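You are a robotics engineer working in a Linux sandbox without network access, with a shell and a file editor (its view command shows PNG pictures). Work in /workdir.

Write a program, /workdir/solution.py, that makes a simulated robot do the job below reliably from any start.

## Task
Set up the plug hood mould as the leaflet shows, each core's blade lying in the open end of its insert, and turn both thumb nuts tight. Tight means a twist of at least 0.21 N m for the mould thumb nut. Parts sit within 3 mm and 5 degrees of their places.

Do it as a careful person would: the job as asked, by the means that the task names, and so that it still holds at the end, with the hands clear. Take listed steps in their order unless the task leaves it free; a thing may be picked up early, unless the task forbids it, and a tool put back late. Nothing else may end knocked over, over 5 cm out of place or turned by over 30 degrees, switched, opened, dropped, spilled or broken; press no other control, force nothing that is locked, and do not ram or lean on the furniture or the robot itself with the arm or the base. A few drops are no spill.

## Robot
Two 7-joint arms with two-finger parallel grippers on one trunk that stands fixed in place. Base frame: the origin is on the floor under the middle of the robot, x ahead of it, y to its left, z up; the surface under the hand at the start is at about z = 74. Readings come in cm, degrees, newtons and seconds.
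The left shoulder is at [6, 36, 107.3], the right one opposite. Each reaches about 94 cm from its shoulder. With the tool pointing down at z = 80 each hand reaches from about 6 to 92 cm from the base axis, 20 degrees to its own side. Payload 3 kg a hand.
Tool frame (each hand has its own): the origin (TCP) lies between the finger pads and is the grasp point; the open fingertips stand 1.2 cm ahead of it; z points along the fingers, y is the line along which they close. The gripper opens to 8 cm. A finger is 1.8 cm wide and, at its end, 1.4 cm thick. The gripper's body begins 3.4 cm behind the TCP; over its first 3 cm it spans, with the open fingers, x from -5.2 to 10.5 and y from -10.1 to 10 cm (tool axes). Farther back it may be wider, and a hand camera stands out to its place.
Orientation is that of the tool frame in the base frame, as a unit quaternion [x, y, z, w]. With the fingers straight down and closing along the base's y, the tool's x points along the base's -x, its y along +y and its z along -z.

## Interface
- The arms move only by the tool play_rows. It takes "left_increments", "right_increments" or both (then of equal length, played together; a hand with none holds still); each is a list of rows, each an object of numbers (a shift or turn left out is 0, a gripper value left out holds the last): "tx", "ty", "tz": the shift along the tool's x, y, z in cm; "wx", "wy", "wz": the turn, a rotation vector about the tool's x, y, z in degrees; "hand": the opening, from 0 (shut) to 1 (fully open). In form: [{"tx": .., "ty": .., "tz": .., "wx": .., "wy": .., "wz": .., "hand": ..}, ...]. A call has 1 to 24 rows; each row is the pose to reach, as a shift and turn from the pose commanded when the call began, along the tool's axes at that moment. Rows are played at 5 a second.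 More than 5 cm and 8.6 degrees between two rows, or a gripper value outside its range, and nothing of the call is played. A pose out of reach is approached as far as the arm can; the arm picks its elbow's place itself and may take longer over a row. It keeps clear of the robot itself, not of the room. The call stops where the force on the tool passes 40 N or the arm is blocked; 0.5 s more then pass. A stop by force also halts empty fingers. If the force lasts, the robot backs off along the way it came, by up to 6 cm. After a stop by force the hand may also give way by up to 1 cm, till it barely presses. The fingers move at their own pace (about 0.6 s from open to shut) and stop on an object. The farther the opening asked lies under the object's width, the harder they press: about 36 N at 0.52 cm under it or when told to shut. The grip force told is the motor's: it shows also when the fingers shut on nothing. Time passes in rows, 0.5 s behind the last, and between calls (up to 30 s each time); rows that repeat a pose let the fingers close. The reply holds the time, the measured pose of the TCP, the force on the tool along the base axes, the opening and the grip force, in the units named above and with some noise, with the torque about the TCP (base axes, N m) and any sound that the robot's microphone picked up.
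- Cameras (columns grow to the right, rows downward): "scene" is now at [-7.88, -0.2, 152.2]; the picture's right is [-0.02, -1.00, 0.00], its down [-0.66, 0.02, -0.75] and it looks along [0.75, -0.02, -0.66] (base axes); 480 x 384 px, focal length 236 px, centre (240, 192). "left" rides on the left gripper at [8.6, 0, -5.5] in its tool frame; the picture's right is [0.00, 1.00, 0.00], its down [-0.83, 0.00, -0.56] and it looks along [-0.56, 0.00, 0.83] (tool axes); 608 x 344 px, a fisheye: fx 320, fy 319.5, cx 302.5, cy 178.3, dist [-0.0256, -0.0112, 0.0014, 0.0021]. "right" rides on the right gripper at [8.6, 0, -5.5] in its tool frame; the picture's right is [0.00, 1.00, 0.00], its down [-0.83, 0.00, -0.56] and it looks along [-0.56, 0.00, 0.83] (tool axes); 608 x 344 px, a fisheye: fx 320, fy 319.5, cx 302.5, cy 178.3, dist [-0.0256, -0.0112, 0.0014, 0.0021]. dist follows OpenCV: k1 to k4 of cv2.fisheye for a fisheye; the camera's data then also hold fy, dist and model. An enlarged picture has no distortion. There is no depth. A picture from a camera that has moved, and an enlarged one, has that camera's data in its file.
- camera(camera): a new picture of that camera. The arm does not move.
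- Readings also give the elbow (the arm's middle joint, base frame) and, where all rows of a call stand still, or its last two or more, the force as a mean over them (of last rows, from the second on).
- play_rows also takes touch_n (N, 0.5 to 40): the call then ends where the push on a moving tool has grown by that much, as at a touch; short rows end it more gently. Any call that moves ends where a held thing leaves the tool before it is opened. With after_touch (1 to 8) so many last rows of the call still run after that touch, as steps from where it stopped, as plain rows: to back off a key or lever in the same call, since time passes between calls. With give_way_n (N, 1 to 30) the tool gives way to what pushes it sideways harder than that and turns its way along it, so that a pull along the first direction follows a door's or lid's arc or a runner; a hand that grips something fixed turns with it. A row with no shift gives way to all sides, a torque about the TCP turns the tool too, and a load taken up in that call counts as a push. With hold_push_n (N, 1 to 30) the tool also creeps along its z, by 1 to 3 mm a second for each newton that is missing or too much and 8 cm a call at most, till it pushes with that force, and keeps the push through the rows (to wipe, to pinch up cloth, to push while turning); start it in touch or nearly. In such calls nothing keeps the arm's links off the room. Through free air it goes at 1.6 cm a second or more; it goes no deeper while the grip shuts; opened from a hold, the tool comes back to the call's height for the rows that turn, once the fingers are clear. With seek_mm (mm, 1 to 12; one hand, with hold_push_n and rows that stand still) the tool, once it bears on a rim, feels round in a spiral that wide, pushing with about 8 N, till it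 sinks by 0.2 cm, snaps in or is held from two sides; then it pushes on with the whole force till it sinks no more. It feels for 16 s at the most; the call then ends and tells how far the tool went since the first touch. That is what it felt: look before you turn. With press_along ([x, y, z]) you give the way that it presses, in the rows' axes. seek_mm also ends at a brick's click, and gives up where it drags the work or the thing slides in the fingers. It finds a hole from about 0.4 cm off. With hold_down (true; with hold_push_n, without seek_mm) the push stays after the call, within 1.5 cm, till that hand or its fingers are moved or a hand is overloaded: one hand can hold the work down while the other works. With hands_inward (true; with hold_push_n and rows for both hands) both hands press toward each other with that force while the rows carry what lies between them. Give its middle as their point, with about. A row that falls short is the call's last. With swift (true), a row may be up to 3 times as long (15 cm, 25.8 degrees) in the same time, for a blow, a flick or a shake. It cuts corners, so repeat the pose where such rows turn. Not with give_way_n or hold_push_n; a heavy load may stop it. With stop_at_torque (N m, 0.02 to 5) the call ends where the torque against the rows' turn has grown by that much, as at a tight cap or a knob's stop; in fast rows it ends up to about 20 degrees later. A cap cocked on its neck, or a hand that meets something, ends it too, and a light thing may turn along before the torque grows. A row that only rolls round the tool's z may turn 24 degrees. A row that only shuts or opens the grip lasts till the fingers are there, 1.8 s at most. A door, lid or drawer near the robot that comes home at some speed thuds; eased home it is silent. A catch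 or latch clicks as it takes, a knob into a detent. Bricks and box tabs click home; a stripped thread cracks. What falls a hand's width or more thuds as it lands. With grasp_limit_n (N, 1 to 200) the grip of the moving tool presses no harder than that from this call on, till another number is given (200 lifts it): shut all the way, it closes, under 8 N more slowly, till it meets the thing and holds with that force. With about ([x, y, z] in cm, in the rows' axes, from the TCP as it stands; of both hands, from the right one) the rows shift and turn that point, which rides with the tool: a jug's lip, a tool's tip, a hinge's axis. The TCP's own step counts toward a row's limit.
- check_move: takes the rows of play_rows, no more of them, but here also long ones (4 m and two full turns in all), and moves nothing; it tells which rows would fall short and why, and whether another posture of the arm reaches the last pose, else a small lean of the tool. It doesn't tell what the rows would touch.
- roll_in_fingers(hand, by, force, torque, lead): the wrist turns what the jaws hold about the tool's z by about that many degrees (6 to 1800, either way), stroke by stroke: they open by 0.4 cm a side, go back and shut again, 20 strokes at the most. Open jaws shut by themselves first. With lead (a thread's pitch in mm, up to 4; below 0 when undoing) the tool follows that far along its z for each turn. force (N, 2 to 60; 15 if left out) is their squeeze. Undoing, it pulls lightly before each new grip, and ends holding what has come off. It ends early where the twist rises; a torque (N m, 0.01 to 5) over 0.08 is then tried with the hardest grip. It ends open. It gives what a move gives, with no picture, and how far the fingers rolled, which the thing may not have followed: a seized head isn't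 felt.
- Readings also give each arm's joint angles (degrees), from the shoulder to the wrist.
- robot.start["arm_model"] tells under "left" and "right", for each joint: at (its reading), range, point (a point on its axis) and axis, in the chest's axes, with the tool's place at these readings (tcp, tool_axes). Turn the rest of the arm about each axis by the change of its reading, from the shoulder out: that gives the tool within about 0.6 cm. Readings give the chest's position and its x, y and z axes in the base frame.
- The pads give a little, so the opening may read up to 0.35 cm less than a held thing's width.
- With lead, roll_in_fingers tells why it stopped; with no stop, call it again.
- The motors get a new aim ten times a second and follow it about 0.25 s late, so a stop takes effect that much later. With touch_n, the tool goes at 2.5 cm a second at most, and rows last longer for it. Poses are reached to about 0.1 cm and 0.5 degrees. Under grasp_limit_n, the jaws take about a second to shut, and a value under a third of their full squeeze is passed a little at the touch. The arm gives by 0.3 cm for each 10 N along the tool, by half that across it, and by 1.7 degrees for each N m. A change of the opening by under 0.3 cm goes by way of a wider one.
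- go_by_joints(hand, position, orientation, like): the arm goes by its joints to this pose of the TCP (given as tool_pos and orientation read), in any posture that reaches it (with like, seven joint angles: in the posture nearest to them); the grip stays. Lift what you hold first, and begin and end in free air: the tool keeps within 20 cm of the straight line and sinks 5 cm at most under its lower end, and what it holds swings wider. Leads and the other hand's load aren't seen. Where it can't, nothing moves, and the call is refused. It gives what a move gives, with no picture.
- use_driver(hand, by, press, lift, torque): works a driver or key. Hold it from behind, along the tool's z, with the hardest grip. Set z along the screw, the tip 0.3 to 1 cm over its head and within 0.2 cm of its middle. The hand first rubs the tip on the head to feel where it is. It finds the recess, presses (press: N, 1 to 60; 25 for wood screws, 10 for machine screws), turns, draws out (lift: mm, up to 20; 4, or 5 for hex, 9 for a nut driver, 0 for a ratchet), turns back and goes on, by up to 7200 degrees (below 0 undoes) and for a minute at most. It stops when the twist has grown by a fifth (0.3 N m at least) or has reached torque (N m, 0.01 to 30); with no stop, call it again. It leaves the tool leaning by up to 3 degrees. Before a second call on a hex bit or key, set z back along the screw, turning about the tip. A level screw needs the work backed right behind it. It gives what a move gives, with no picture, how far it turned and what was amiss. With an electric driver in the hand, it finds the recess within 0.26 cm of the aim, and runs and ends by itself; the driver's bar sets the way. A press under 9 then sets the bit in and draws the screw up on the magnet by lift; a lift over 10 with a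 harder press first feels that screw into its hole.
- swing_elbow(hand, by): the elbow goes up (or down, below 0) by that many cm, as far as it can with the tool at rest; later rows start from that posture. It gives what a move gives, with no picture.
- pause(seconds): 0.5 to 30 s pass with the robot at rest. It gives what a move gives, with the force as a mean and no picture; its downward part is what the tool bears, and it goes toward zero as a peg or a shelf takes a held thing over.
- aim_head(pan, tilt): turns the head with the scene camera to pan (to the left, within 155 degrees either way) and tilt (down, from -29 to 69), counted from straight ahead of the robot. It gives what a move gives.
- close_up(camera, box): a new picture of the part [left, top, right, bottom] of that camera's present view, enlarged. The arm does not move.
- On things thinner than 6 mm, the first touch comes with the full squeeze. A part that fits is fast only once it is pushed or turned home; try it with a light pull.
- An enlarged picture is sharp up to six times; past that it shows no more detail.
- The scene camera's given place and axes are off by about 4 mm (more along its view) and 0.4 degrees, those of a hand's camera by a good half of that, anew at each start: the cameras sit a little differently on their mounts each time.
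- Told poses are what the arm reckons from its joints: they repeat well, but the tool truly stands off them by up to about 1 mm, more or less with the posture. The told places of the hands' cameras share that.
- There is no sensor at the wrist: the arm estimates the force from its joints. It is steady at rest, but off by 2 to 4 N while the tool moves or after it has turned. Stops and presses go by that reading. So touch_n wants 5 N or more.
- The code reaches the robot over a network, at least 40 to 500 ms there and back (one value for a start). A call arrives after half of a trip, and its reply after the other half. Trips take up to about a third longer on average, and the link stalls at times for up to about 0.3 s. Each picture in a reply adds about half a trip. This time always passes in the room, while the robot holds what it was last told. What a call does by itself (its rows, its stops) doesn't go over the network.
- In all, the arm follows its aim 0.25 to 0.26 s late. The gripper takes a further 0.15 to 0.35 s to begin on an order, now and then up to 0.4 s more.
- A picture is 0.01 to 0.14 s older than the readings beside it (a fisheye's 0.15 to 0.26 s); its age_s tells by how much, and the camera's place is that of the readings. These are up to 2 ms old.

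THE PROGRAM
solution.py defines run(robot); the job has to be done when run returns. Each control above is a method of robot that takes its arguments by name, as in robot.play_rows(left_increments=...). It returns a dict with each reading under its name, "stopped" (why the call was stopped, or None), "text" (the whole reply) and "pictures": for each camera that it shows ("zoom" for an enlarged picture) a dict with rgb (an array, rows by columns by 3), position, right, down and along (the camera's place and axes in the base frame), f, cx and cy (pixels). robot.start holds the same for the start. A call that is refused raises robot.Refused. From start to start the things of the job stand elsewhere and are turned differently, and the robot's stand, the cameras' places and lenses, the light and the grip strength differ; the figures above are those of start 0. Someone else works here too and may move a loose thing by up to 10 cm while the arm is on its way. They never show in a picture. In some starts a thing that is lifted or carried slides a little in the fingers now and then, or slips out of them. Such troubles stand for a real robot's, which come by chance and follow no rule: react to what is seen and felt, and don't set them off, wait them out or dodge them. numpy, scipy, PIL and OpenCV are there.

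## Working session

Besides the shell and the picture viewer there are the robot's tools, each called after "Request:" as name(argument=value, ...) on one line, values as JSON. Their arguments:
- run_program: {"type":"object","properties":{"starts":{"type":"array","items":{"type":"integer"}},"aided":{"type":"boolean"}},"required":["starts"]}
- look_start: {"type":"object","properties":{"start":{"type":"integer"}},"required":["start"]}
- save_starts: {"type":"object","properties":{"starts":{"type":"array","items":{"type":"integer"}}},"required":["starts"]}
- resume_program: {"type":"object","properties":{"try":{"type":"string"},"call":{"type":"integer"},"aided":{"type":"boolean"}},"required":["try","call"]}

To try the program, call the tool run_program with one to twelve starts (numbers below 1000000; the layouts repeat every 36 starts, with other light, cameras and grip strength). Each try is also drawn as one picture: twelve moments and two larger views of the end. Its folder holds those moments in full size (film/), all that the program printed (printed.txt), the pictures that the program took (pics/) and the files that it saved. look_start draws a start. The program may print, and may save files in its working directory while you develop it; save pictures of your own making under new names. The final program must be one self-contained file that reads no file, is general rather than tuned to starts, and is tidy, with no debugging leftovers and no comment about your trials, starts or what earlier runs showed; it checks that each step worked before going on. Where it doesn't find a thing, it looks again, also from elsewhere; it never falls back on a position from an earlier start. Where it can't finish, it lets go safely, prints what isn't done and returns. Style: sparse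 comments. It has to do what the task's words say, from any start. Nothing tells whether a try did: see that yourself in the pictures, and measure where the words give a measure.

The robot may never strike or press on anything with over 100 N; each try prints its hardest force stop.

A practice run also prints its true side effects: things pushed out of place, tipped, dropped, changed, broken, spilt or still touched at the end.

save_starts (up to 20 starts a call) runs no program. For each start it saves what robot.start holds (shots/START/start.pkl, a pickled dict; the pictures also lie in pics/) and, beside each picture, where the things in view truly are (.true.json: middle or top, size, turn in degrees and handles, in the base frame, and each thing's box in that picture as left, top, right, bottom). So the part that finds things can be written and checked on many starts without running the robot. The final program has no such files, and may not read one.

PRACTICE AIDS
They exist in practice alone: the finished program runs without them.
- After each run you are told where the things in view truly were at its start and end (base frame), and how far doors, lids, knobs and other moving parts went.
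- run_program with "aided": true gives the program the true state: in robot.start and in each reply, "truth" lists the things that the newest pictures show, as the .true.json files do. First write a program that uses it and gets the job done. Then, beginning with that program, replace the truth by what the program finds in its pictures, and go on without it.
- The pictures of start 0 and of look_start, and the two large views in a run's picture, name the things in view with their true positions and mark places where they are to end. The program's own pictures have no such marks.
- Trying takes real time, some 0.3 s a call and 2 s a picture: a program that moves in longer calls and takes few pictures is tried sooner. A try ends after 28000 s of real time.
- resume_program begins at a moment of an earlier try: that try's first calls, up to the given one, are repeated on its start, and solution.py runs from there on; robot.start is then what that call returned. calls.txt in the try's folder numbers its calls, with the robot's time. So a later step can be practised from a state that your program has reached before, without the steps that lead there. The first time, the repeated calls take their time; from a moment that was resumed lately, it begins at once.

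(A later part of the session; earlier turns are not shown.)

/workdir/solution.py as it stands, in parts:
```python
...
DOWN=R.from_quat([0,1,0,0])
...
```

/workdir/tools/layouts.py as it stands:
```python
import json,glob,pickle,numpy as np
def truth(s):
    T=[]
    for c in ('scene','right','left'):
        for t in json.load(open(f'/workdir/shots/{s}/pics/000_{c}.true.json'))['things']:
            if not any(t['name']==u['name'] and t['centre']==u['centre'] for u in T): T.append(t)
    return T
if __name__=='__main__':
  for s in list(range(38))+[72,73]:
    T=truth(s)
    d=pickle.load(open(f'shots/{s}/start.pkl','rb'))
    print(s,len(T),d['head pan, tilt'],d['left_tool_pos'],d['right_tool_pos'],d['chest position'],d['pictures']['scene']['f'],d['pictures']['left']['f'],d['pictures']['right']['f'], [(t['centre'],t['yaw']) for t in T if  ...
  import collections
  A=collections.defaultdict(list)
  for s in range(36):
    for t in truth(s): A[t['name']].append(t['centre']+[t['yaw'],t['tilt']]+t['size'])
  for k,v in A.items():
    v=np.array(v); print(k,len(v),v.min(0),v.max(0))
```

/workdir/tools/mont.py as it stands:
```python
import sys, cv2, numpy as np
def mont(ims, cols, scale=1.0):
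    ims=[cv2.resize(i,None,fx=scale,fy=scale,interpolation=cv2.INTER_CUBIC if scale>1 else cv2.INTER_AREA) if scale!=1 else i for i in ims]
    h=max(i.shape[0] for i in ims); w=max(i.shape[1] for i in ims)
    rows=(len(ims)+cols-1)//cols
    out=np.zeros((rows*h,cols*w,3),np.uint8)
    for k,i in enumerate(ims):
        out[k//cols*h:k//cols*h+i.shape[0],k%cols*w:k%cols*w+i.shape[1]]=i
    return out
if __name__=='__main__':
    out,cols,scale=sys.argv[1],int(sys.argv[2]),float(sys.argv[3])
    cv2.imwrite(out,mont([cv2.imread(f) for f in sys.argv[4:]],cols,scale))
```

View /workdir/tmp/a.png

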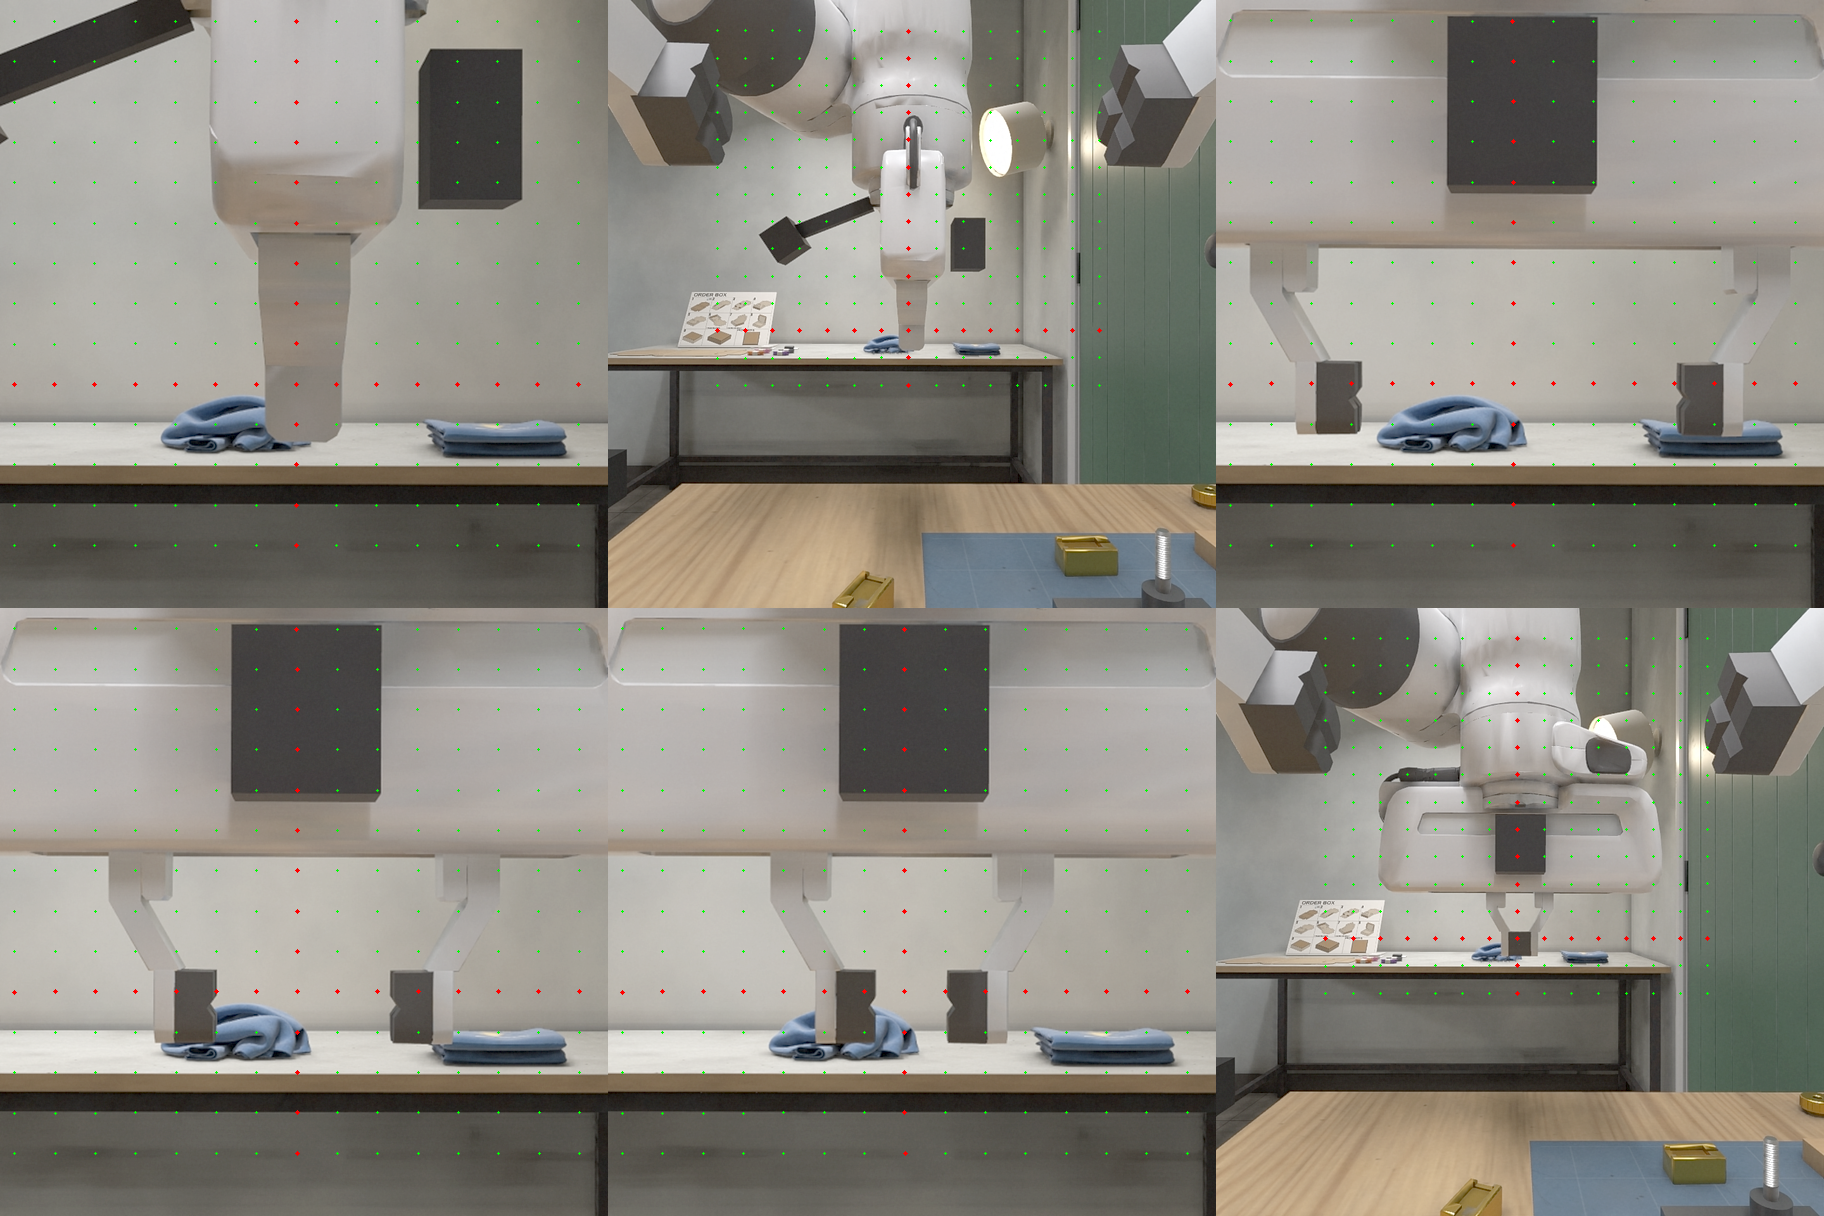

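```bash
cd /workdir
mkdir -p src; cat > src/a_head.py <<'EOF'
"""Sets up the plug hood mould. Lengths are in cm, poses are 4x4 matrices in the base frame."""
import itertools

import cv2
import numpy as np
from scipy import ndimage
from scipy.spatial.transform import Rotation

UP = np.array([0.0, 0.0, 1.0])


# ---------------------------------------------------------------- poses

def shift(x=0.0, y=0.0, z=0.0):
    pose = np.eye(4)
    pose[:3, 3] = x, y, z
    return pose


def turn(axis, degrees):
    c, s = np.cos(np.radians(degrees)), np.sin(np.radians(degrees))
    i, j = {"x": (1, 2), "y": (2, 0), "z": (0, 1)}[axis]
    pose = np.eye(4)
    pose[i, i], pose[i, j], pose[j, i], pose[j, j] = c, -s, s, c
    return pose


def twist(step):
    pose = shift(*step[:3])
    pose[:3, :3] = cv2.Rodrigues(np.array(step[3:], float))[0]
    return pose


def untwist(pose):
    return np.r_[pose[:3, 3], Rotation.from_matrix(pose[:3, :3]).as_rotvec()]


def inverse(pose):
    out = np.eye(4)
    out[:3, :3] = pose[:3, :3].T
    out[:3, 3] = -pose[:3, 3] @ pose[:3, :3]
    return out


def carry(pose, points):
    return np.asarray(points, float) @ pose[:3, :3].T + pose[:3, 3]


def heading(pose):
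    return np.degrees(np.arctan2(pose[1, 0], pose[0, 0]))


def wrap(degrees):
    return (degrees + 180) % 360 - 180


def unit(vectors):
    return vectors / (np.linalg.norm(vectors, axis=-1, keepdims=True) + 1e-12)


def angle_between(a, b):
    return np.degrees(np.arccos(np.clip(unit(a) @ unit(b), -1, 1)))


EOF
cat > src/b_shape.py <<'EOF'
# ---------------------------------------------------------------- shapes

class Shape:
    """Convex solids, which hide things, and the edges that a camera may see."""

    def __init__(self, spacing=0.15):
        self.spacing = spacing
        self.solids, self.cones, self.corners = [], [], []
        self.points, self.tangents, self.tags = np.zeros((0, 3)), np.zeros((0, 3)), np.zeros(0, int)

    def _add(self, points, tangents, tag):
        self.points = np.vstack([self.points, points])
        self.tangents = np.vstack([self.tangents, tangents])
        self.tags = np.r_[self.tags, np.full(len(points), tag)]

    def _along(self, a, b):
        a, b = np.asarray(a, float), np.asarray(b, float)
        n = max(1, int(round(np.linalg.norm(b - a) / self.spacing)) - 1)
        return a + np.outer(np.arange(1, n + 1) / (n + 1), b - a), np.tile(unit(b - a), (n, 1))

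    def line(self, *corners, tag=0):
        for a, b in zip(corners, corners[1:]):
            self._add(*self._along(a, b), tag)
        return self

    def frame(self, x0, x1, y0, y1, z, tag=0):
        return self.line((x0, y0, z), (x1, y0, z), (x1, y1, z), (x0, y1, z), (x0, y0, z), tag=tag)

    def ring(self, radius, z, at=(0, 0), tag=0):
        a = np.linspace(0, 2 * np.pi, max(8, int(2 * np.pi * radius / self.spacing)), endpoint=False)
        self._add(np.c_[at[0] + radius * np.cos(a), at[1] + radius * np.sin(a), z + 0 * a],
                  np.c_[-np.sin(a), np.cos(a), 0 * a], tag)
        return self

    def box(self, x0, x1, y0, y1, z0, z1, edges=True):
        self.solids.append((np.vstack([np.eye(3), -np.eye(3)]), np.array([x1, y1, z1, -x0, -y0, -z0])))
        self.corners.append(np.array(list(itertools.product((x0, x1), (y0, y1), (z0, z1)))))
        if edges:
            self.frame(x0, x1, y0, y1, z0).frame(x0, x1, y0, y1, z1)
            for x, y in itertools.product((x0, x1), (y0, y1)):
                self.line((x, y, z0), (x, y, z1))
        return self

    def cone(self, r0, r1, z0, z1, at=(0, 0), rims=(True, True)):
        a = np.linspace(0, 2 * np.pi, 32, endpoint=False)
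        c, s, slope = np.cos(a), np.sin(a), (r1 - r0) / (z1 - z0)
        normals = np.vstack([np.c_[c, s, 0 * a - slope], UP, -UP])
        self.solids.append((normals, np.r_[c * at[0] + s * at[1] + r0 - slope * z0, z1, -z0]))
        self.cones.append((r0, r1, z0, z1, at))
        self.corners.append(np.vstack([np.c_[at[0] + r * c, at[1] + r * s, z + 0 * a][::2]
                                       for r, z in ((r0, z0), (r1, z1))]))
        for shown, r, z in zip(rims, (r0, r1), (z0, z1)):
            if shown:
                self.ring(r, z, at)
        return self

    def hides(self, points, eye, grow=-0.02):
        hidden = np.zeros(len(points), bool)
        for normals, offsets in self.solids:
            room = offsets + grow - points @ normals.T
            rate = (eye - points) @ normals.T + 1e-12
            t = room / rate
            hidden |= np.where(rate < 0, t, 0).max(1) < np.where(rate > 0, t, 1).min(1)
        return hidden

    def outline(self, eye):
        """Edge points, tangents and tags in sight from eye (shape frame)."""
        points, tangents = [self.points], [self.tangents]
        for r0, r1, z0, z1, at in self.cones:
            dx, dy = eye[0] - at[0], eye[1] - at[1]
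            ratio = (r0 + (r1 - r0) * (eye[2] - z0) / (z1 - z0)) / (np.hypot(dx, dy) + 1e-9)
            for side in (1, -1) if abs(ratio) < 1 else ():
                a = np.arctan2(dy, dx) + side * np.arccos(ratio)
                ends = [(at[0] + r * np.cos(a), at[1] + r * np.sin(a), z) for r, z in ((r0, z0), (r1, z1))]
                p, t = self._along(*ends)
                points.append(p)
                tangents.append(t)
        points, tangents = np.vstack(points), np.vstack(tangents)
        tags = np.r_[self.tags, np.zeros(len(points) - len(self.tags), int)]
        keep = ~self.hides(points, eye) & (np.abs((unit(eye - points) * tangents).sum(1)) < 0.96)
        return points[keep], tangents[keep], tags[keep]


EOF
cat > tools/meas.py <<'EOF'
import pickle,sys
exec(open('/workdir/src/a_head.py').read()); exec(open('/workdir/src/b_shape.py').read())
sys.path.insert(0,'/workdir/tools')
from mont import mont
np.set_printoptions(precision=3,suppress=True,linewidth=200)
V=pickle.load(open('/workdir/runs/005_start0/views.pkl','rb'))
def campose(p):
    T=np.eye(4); M=np.stack([p['right'],p['down'],p['along']],1); u,_,vt=np.linalg.svd(M); T[:3,:3]=u@vt; T[:3,3]=p['position']; return T
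def proj(p,T,X):
    c=carry(inverse(T),X); return np.c_[p['cx']-.5+p['f']*c[:,0]/c[:,2],p['cy']-.5+p['f']*c[:,1]/c[:,2]]
def ortho(p,T,P,xr,yr,res):
    # plane z=0 of frame P; picture: x to the right, y up
    xs=np.arange(xr[0],xr[1],1/res); ys=np.arange(yr[1],yr[0],-1/res)
    X,Y=np.meshgrid(xs,ys); uv=proj(p,T,carry(P,np.c_[X.ravel(),Y.ravel(),0*X.ravel()])).astype(np.float32)
    return cv2.remap(p['rgb'][:,:,::-1].copy(),uv[:,0].reshape(X.shape),uv[:,1].reshape(X.shape),cv2.INTER_CUBIC)
def back(p,T,uv,z):
    d=T[:3,:3]@np.array([(uv[0]-p['cx'])/p['f'],(uv[1]-p['cy'])/p['f'],1]); return T[:3,3]+d*(z-T[2,3])/d[2]
EOF
python3 - <<'EOF'
exec(open('/workdir/tools/meas.py').read())
p=V[1][5];T=campose(p)
for uv in [(64,183),(131,183),(137,240),(74,240),(200,184),(265,184),(68,271),(155,271),(171,380),(92,380),(194,271),(280,271),(29,329),(570,329),(300,149),(300,407)]:
    print(uv,back(p,T,uv,76)-[68,-1,0])
p=V[0][5];T=campose(p)
for uv,z in [((393,443),81.2),((380,355),77.2),((343,355),77.2),((419,355),77.2),((453,148),76),((423,405),76),((270,328),76),((313,328),76),((225,485),75.6),((293,484),75.6),((207,485),75.6),((243,485),75.6),((280,484),75.6),((307,484),75.6),((338,441),75.6),((338,521),75.6)]:
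    print(uv,back(p,T,uv,z)-[68,-1,0])
EOF
```

```text
(64, 183) [-3.261 -6.441 76.   ]
(131, 183) [-3.259 -4.641 76.   ]
(137, 240) [-1.517 -4.712 76.   ]
(74, 240) [-1.519 -6.491 76.   ]
(200, 184) [-3.227 -2.789 76.   ]
(265, 184) [-3.225 -1.04  76.   ]
(68, 271) [-0.495 -6.854 76.   ]
(155, 271) [-0.49  -4.325 76.   ]
(171, 380) [ 3.639 -4.297 76.   ]
(92, 380) [ 3.633 -6.853 76.   ]
(194, 271) [-0.488 -3.191 76.   ]
(280, 271) [-0.484 -0.688 76.   ]
(29, 329) [ 1.588 -8.443 76.   ]
(570, 329) [ 1.623  8.209 76.   ]
(300, 149) [-4.214 -0.094 76.   ]
(300, 407) [ 4.822 -0.123 76.   ]
(393, 443) [ 1.276 10.658 81.2  ]
(380, 355) [ 1.7   10.732 77.2  ]
(343, 355) [ 1.695  9.64  77.2  ]
(419, 355) [ 1.706 11.883 77.2  ]
(453, 148) [-4.234 12.411 76.   ]
(423, 405) [ 4.778 12.456 76.   ]
(270, 328) [ 1.575  7.447 76.   ]
(313, 328) [ 1.581  8.771 76.   ]
(225, 485) [ 9.093  5.533 75.6  ]
(293, 484) [ 9.055  8.065 75.6  ]
(207, 485) [ 9.089  4.863 75.6  ]
(243, 485) [ 9.098  6.203 75.6  ]
(280, 484) [ 9.052  7.582 75.6  ]
(307, 484) [ 9.059  8.587 75.6  ]
(338, 441) [ 6.836  9.686 75.6  ]
(338, 521) [11.172  9.792 75.6  ]
```

```bash
cd /workdir; cat > tools/bundle.py <<'EOF'
exec(open('/workdir/tools/meas.py').read())
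from scipy.spatial import cKDTree
def prep(p):
    if 'tone' not in p: p['tone']=cv2.GaussianBlur(np.sqrt(p['rgb'].astype(np.float32)+8),(0,0),0.8)
    return p['tone']
def match(p,uv,nrm,reach):
    im=prep(p); s=np.arange(-reach-1,reach+1.01,0.5); tg=nrm[:,::-1]*[1,-1]
    prof=0
    for k in(-2,0,2):
        q=(uv[:,None]+s[None,:,None]*nrm[:,None]+k*tg[:,None]).astype(np.float32)
        prof=prof+cv2.remap(im,q[...,0],q[...,1],cv2.INTER_LINEAR,borderMode=cv2.BORDER_REPLICATE)/3
    g=np.linalg.norm(prof[:,2:]-prof[:,:-2],axis=2); s=s[1:-1]
    pk=(g[:,1:-1]>=g[:,2:])&(g[:,1:-1]>g[:,:-2])
    sc=np.where(pk,g[:,1:-1]*np.exp(-0.5*(s[1:-1]/(0.7*reach))**2),0)
    i=sc.argmax(1)+1; r=np.arange(len(i))
    a,b,c=g[r,i-1],g[r,i],g[r,i+1]
    return s[i]+0.25*(a-c)/np.minimum(a-2*b+c,-1e-6), np.where(sc.max(1)>0,b,0)
def bundle(views,params,build,reaches,prior,camfix=None):
    # params: dict; build(params)->(shape,pose); camera correction c0..c5
    keys=list(params); x0=np.array([params[k] for k in keys],float); x=x0.copy()
    def cam(P,p): return campose(p)@(twist([P['c%d'%i] for i in range(6)]) if camfix is None else camfix)
    for reach in reaches:
        P=dict(zip(keys,x)); sh,po=build(P); obs=[]
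        for p in views:
            T=cam(P,p); pts,tg,_=sh.outline(carry(inverse(po),T[:3,3]))
            uv=proj(p,T,carry(po,pts)); t=unit(proj(p,T,carry(po,pts+0.01*tg))-uv); n=t[:,::-1]*[1,-1]
            ok=(uv>5).all(1)&(uv<603).all(1); pts,uv,n=pts[ok],uv[ok],n[ok]
            d,g=match(p,uv,n,reach); w=np.clip((g-0.12)/0.4,0,1)/(1+(d/(0.35*reach))**2)
            obs.append((p,pts,uv+d[:,None]*n,n,np.sqrt(w)))
        def res(xx):
            P=dict(zip(keys,xx)); sh,po=build(P); out=[]
            for p,pts,q,n,w in obs:
                T=cam(P,p); new=sh.outline(carry(inverse(po),T[:3,3]))[0]
                dd,j=cKDTree(new).query(pts); new=np.where(dd[:,None]<0.003,new[j],pts)
                out.append(((proj(p,T,carry(po,new))-q)*n).sum(1)*w)
            return np.concatenate(out+[(xx-x0)/np.array([prior.get(k,0.3) for k in keys])])
        r=res(x); J=np.stack([(res(x+1e-4*e)-r)/1e-4 for e in np.eye(len(x))],1)
        x=x-np.linalg.lstsq(J,r,rcond=None)[0]
    P=dict(zip(keys,x)); sh,po=build(P); ims=[]
    for p in views:
        T=cam(P,p); uv=proj(p,T,carry(po,sh.outline(carry(inverse(po),T[:3,3]))[0])); im=(255*(p['rgb'][:,:,::-1]/255.)**.7).astype(np.uint8).copy()
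        for u in np.round(uv).astype(int):
            if 0<=u[0]<608 and 0<=u[1]<608: im[u[1],u[0]]=(0,255,0)
        ims.append(im)
    print('rms',r.std().round(2),{k:round(float(v),3) for k,v in P.items()})
    return P,ims
EOF
cat > tmp/m1.py <<'EOF'
exec(open('/workdir/tools/bundle.py').read())
def build(P):
    s=Shape(0.2); H=P['H']
    s.box(-4.5,4.5,-12.5,12.5,0,H)
    for k in(-1.5,-.5,.5,1.5):
        y=k*P['pitch']
        s.frame(P['px']-P['pl'],P['px']+P['pl'],y-P['pw'],y+P['pw'],H)
        s.frame(P['sx']-P['sw'],P['sx']+P['sw'],y-P['sw'],y+P['sw'],H)
        s.line((P['px']+P['pl'],y-.7,P['pz']),(P['px']+P['pl'],y+.7,P['pz']))
    for k in(-1,1):
        s.ring(P['hr'],H,(P['hx'],k*P['hy']))
        s.cone(P['cr'],P['cr'],H,P['cz'],(P['hx'],k*P['cy']))
        s.cone(P['tr'],P['tr'],P['cz'],7.1,(P['hx'],k*P['cy']),rims=(False,False)); s.ring(P['tr2'],7.2,(P['hx'],k*P['cy']))
    return s,shift(68,-1,74)
P=dict(H=2.2,pitch=3.6,px=1.3,pl=2.05,pw=1.25,sx=-2.6,sw=.88,pz=1.4,hr=.65,hx=1.3,hy=8.2,cy=10.7,cr=1.1,cz=3.6,tr=.4,tr2=.3,c0=0,c1=0,c2=0,c3=0,c4=0,c5=0)
pr={k:0.003 for k in('c3','c4','c5')}
P,ims=bundle([v[5] for v in V[:5]],P,build,[12,10,8,6,4,3,2,2],pr)
pickle.dump(twist([P['c%d'%i] for i in range(6)]),open('/workdir/tmp/cam0.pkl','wb'))
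cv2.imwrite('/workdir/tmp/a.png',mont([ims[0][100:480],ims[3][:500]],2,1.5))
C=twist([P['c%d'%i] for i in range(6)])
p=V[1][5];T=campose(p)@C
def onx(p,T,uv,x):
    d=T[:3,:3]@np.array([(uv[0]-p['cx'])/p['f'],(uv[1]-p['cy'])/p['f'],1]); return T[:3,3]+d*(x-T[0,3])/d[0]
print('pocket floor',onx(p,T,(250,361.5),68+P['px']+P['pl']),'socket floor',onx(p,T,(240,223),68+P['sx']+P['sw']))
EOF
python3 tmp/m1.py
```

```text
rms 0.44 {'H': 2.347, 'pitch': 3.601, 'px': 1.305, 'pl': 2.052, 'pw': 1.263, 'sx': -2.597, 'sw': 0.859, 'pz': 1.4, 'hr': 0.634, 'hx': 1.336, 'hy': 8.208, 'cy': 10.815, 'cr': 1.103, 'cz': 3.721, 'tr': 0.395, 'tr2': 0.308, 'c0': 0.155, 'c1': -0.163, 'c2': -0.125, 'c3': -0.006, 'c4': -0.003, 'c5': -0.003}
pocket floor [71.357 -2.679 75.384] socket floor [66.262 -2.762 75.285]
```

View /workdir/tmp/a.png

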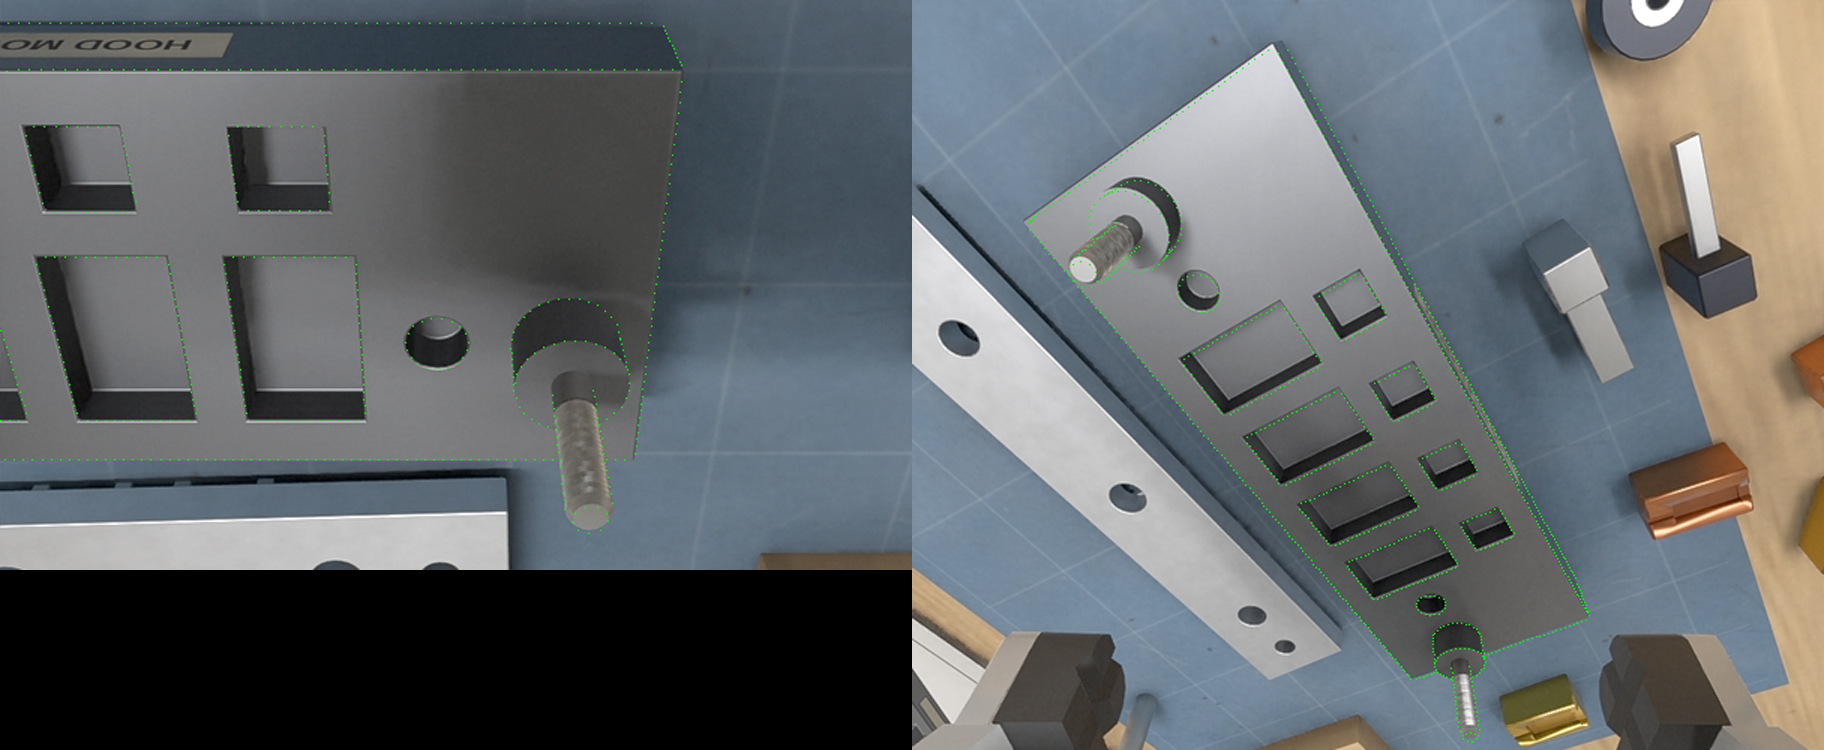

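```bash
cd /workdir; cat > tmp/m2.py <<'EOF'
exec(open('/workdir/tools/bundle.py').read())
C=pickle.load(open('/workdir/tmp/cam0.pkl','rb'))
def pose(P): return shift(P['x'],P['y'],P['z'])@turn('z',P['yaw'])
def insert(P):
    s=Shape(0.1); w,g,n=P['w'],P['g'],P['n']; a,b=P['a'],P['b']
    s.box(-2,2,-1.2,1.2,0,P['fl'],False)
    for k in(-1,1):
        s.box(-2,2,*sorted((k*w,k*1.2)),0,2,False)
        s.box(b,2,*sorted((k*g,k*1.2)),0,2,False)
        s.box(-2,a,*sorted((k*n,k*1.2)),0,2,False)
        s.line((-2,k*n,2),(-2,k*1.2,2),(2,k*1.2,2),(2,k*g,2),(b,k*g,2),(b,k*w,2),(a,k*w,2),(a,k*n,2),(-2,k*n,2))
        for x in(-2,2): s.line((x,k*1.2,0),(x,k*1.2,2))
    s.box(b,2,-1.2,1.2,0,P['gz'],False); s.box(-2,a,-1.2,1.2,0,P['nz'],False)
    s.frame(-2,2,-1.2,1.2,0).frame(a,b,-w,w,P['fl']).frame(b,2,-g,g,P['gz']).frame(-2,a,-n,n,P['nz'])
    return s,pose(P)
def core(P):
    s=Shape(0.1); s.box(-P['h'],P['h'],-P['h'],P['h'],0,P['top']).box(.8,P['L'],-P['w'],P['w'],P['z0'],P['z1']); return s,pose(P)
def bush(P):
    s=Shape(0.1); s.cone(P['r0'],P['r0'],0,P['z0']).cone(P['r'],P['r'],P['z0'],P['z1']).ring(P['r1'],2.5).ring(P['r2'],2.5); return s,pose(P)
def nut(P):
    s=Shape(0.1); s.cone(P['r0'],P['r0'],0,P['z0']).cone(P['r'],P['r'],P['z0'],P['z1']).ring(P['r2'],1.6); return s,pose(P)
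def pin(P):
    s=Shape(0.1); s.cone(P['r'],P['r'],0,P['z0']).cone(P['r'],P['r1'],P['z0'],P['z1']); return s,pose(P)
def plate(P):
    s=Shape(0.15); s.box(-P['w'],P['w'],-P['L'],P['L'],P['z0'],P['z1']).ring(P['r0'],P['z1'])
    for k in(-1,1): s.ring(P['r1'],P['z1'],(P['o'],k*P['y1'])).ring(P['r2'],P['z1'],(P['o'],k*P['y2']))
    return s,pose(P)
out=[]
def go(name,build,P,views=None,show=(1,)):
    print(name,end=' ')
    vs=views or [v[5] for v in V if v[0]==name]
    P,ims=bundle(vs,P,build,[10,8,6,5,4,3,3],{'yaw':3,'z':0.003},C); out.extend(ims[i][130:480,130:480] for i in show)
go('brass',insert,dict(x=52.1,y=13.1,z=74,yaw=157+90,w=.75,g=.2,n=.6,a=-1.6,b=1.0,fl=1.3,gz=1.7,nz=1.65),show=(1,2))
go('copper',insert,dict(x=57.6,y=7.9,z=74,yaw=-95+90,w=.55,g=.2,n=.4,a=-1.6,b=1.0,fl=1.3,gz=1.7,nz=1.65),show=(0,1))
a=np.radians(93); go('wide',core,dict(x=58.8-1.8*np.cos(a),y=-2.1-1.8*np.sin(a),z=74,yaw=93,h=.8,top=3.2,L=4.4,w=.55,z0=1.7,z1=2.2),show=(2,))
a=np.radians(-19); go('slim',core,dict(x=55.2-1.8*np.cos(a),y=-19.5-1.8*np.sin(a),z=74,yaw=-19,h=.8,top=3.2,L=4.4,w=.33,z0=1.7,z1=2.2))
go('bush',bush,dict(x=54.7,y=-9.6,z=74,yaw=0,r0=.7,z0=1.0,r=1.4,z1=2.4,r1=.7,r2=.3),show=(3,))
go('nut',nut,dict(x=62.3,y=-20.6,z=74,yaw=0,r0=.8,z0=.55,r=1.5,z1=1.6,r2=.45),show=(3,))
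go('pin',pin,dict(x=87.6,y=8.6,z=74,yaw=0,r=.6,z0=3.6,r1=.4,z1=4.2),show=(0,))
go('plate',plate,dict(x=77.5,y=-3.6,z=74,yaw=2,w=2.2,L=12.5,z0=.4,z1=1.6,r0=.75,r1=.68,r2=.5,y1=8.2,y2=10.8,o=0),[v[5] for v in V[:5]],show=(1,))
cv2.imwrite('/workdir/tmp/a.png',mont(out,5,1.1))
EOF
python3 tmp/m2.py
```

```text
brass rms 0.63 {'x': 52.08, 'y': 13.061, 'z': 74.002, 'yaw': 248.211, 'w': 0.812, 'g': 0.155, 'n': 0.632, 'a': -1.603, 'b': 1.006, 'fl': 1.363, 'gz': 1.829, 'nz': 1.719}
copper rms 0.67 {'x': 57.642, 'y': 7.896, 'z': 73.978, 'yaw': -5.205, 'w': 0.532, 'g': 0.19, 'n': 0.397, 'a': -1.604, 'b': 1.008, 'fl': 1.602, 'gz': 1.826, 'nz': 1.742}
wide rms 0.59 {'x': 58.902, 'y': -3.895, 'z': 74.002, 'yaw': 93.092, 'h': 0.766, 'top': 3.191, 'L': 4.333, 'w': 0.572, 'z0': 1.822, 'z1': 2.25}
slim rms 0.58 {'x': 53.537, 'y': -18.934, 'z': 73.996, 'yaw': -19.154, 'h': 0.77, 'top': 3.154, 'L': 4.393, 'w': 0.314, 'z0': 1.708, 'z1': 2.127}
bush rms 0.64 {'x': 54.645, 'y': -9.568, 'z': 74.004, 'yaw': 0.0, 'r0': 0.666, 'z0': 1.119, 'r': 1.388, 'z1': 2.433, 'r1': 0.657, 'r2': 0.291}
nut rms 0.58 {'x': 62.296, 'y': -20.646, 'z': 73.998, 'yaw': 0.0, 'r0': 0.787, 'z0': 0.534, 'r': 1.494, 'z1': 1.547, 'r2': 0.466}
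pin rms 0.28 {'x': 87.654, 'y': 8.565, 'z': 74.0, 'yaw': -0.0, 'r': 0.598, 'z0': 3.543, 'r1': 0.385, 'z1': 4.172}
plate rms 0.47 {'x': 77.643, 'y': -3.611, 'z': 74.0, 'yaw': 2.007, 'w': 2.218, 'L': 12.514, 'z0': 0.313, 'z1': 1.478, 'r0': 0.728, 'r1': 0.654, 'r2': 0.494, 'y1': 8.223, 'y2': 10.825, 'o': -0.002}
```

View /workdir/tmp/a.png

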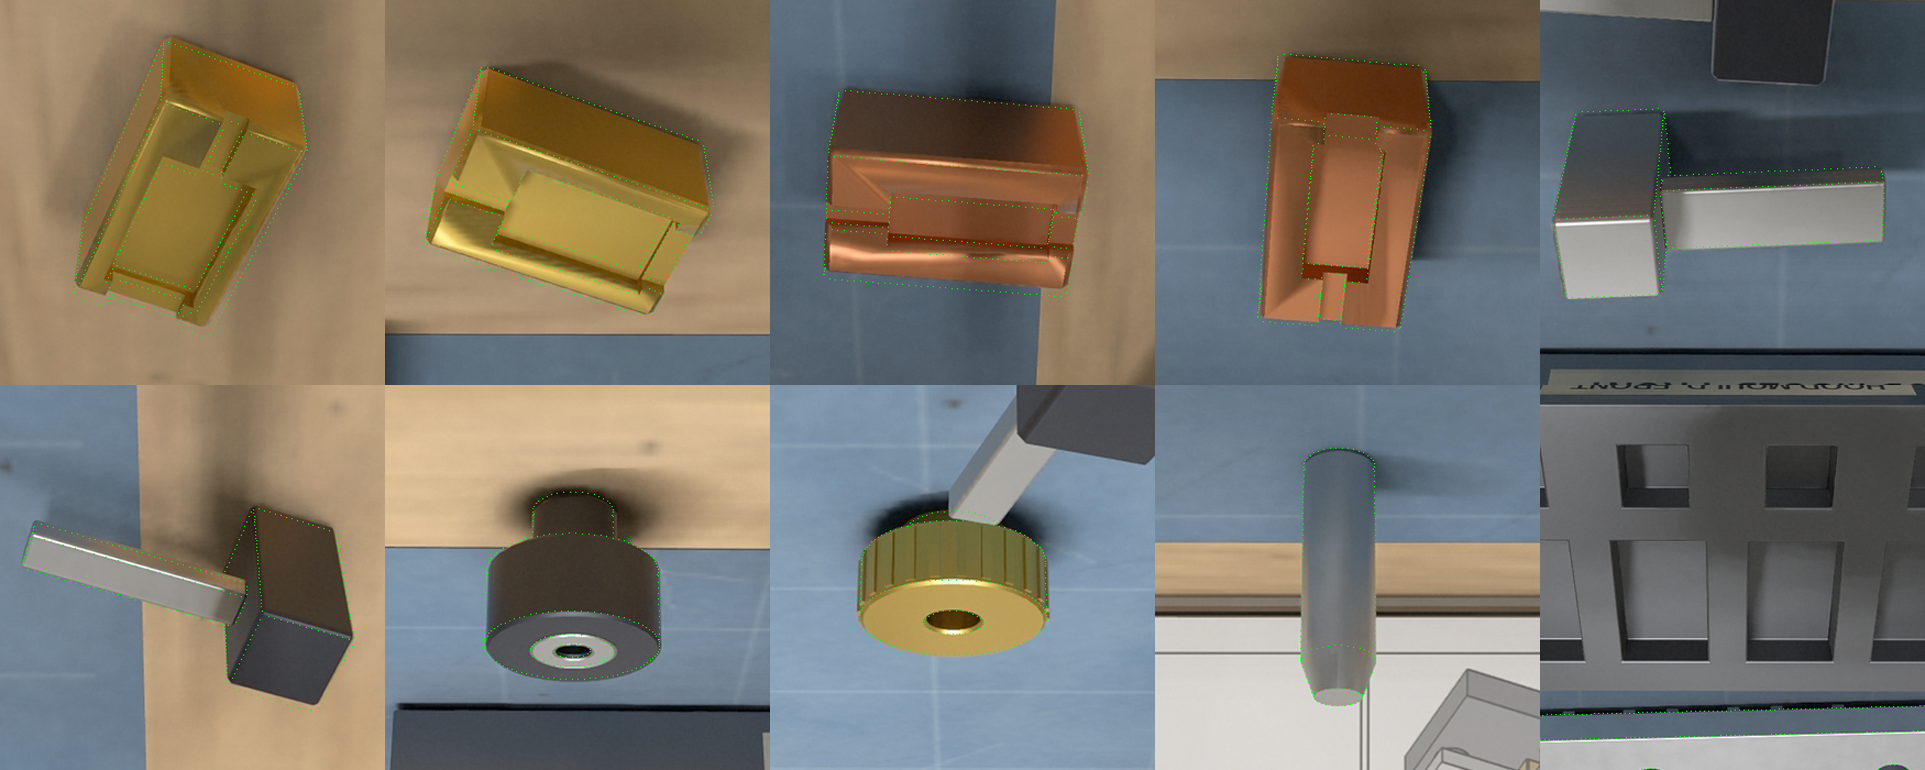

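```bash
cd /workdir
cat > solution.py <<'EOF'
import numpy as np, pickle
def run(robot):
    for h,s in(('right',-1),('left',1)):
        robot.go_by_joints(hand=h,position=[36,50*s,108],orientation=[0,1,0,0],like=[-20,-30,0,150,0,60,-20])
    robot.aim_head(pan=0,tilt=46)
    p=robot.start['pictures']['scene']; out=[]
    w,h=480*p['f']/1080,384*p['f']/1080
    for j in(-1,0):
        for i in(-1.5,-.5,.5):
            l,t=p['cx']+i*w,p['cy']+j*h
            out.append(robot.close_up(camera='scene',box=[l,t,l+w,t+h])['pictures']['zoom'])
    pickle.dump(out,open('survey.pkl','wb'))
EOF
```

```text
(no output)
```

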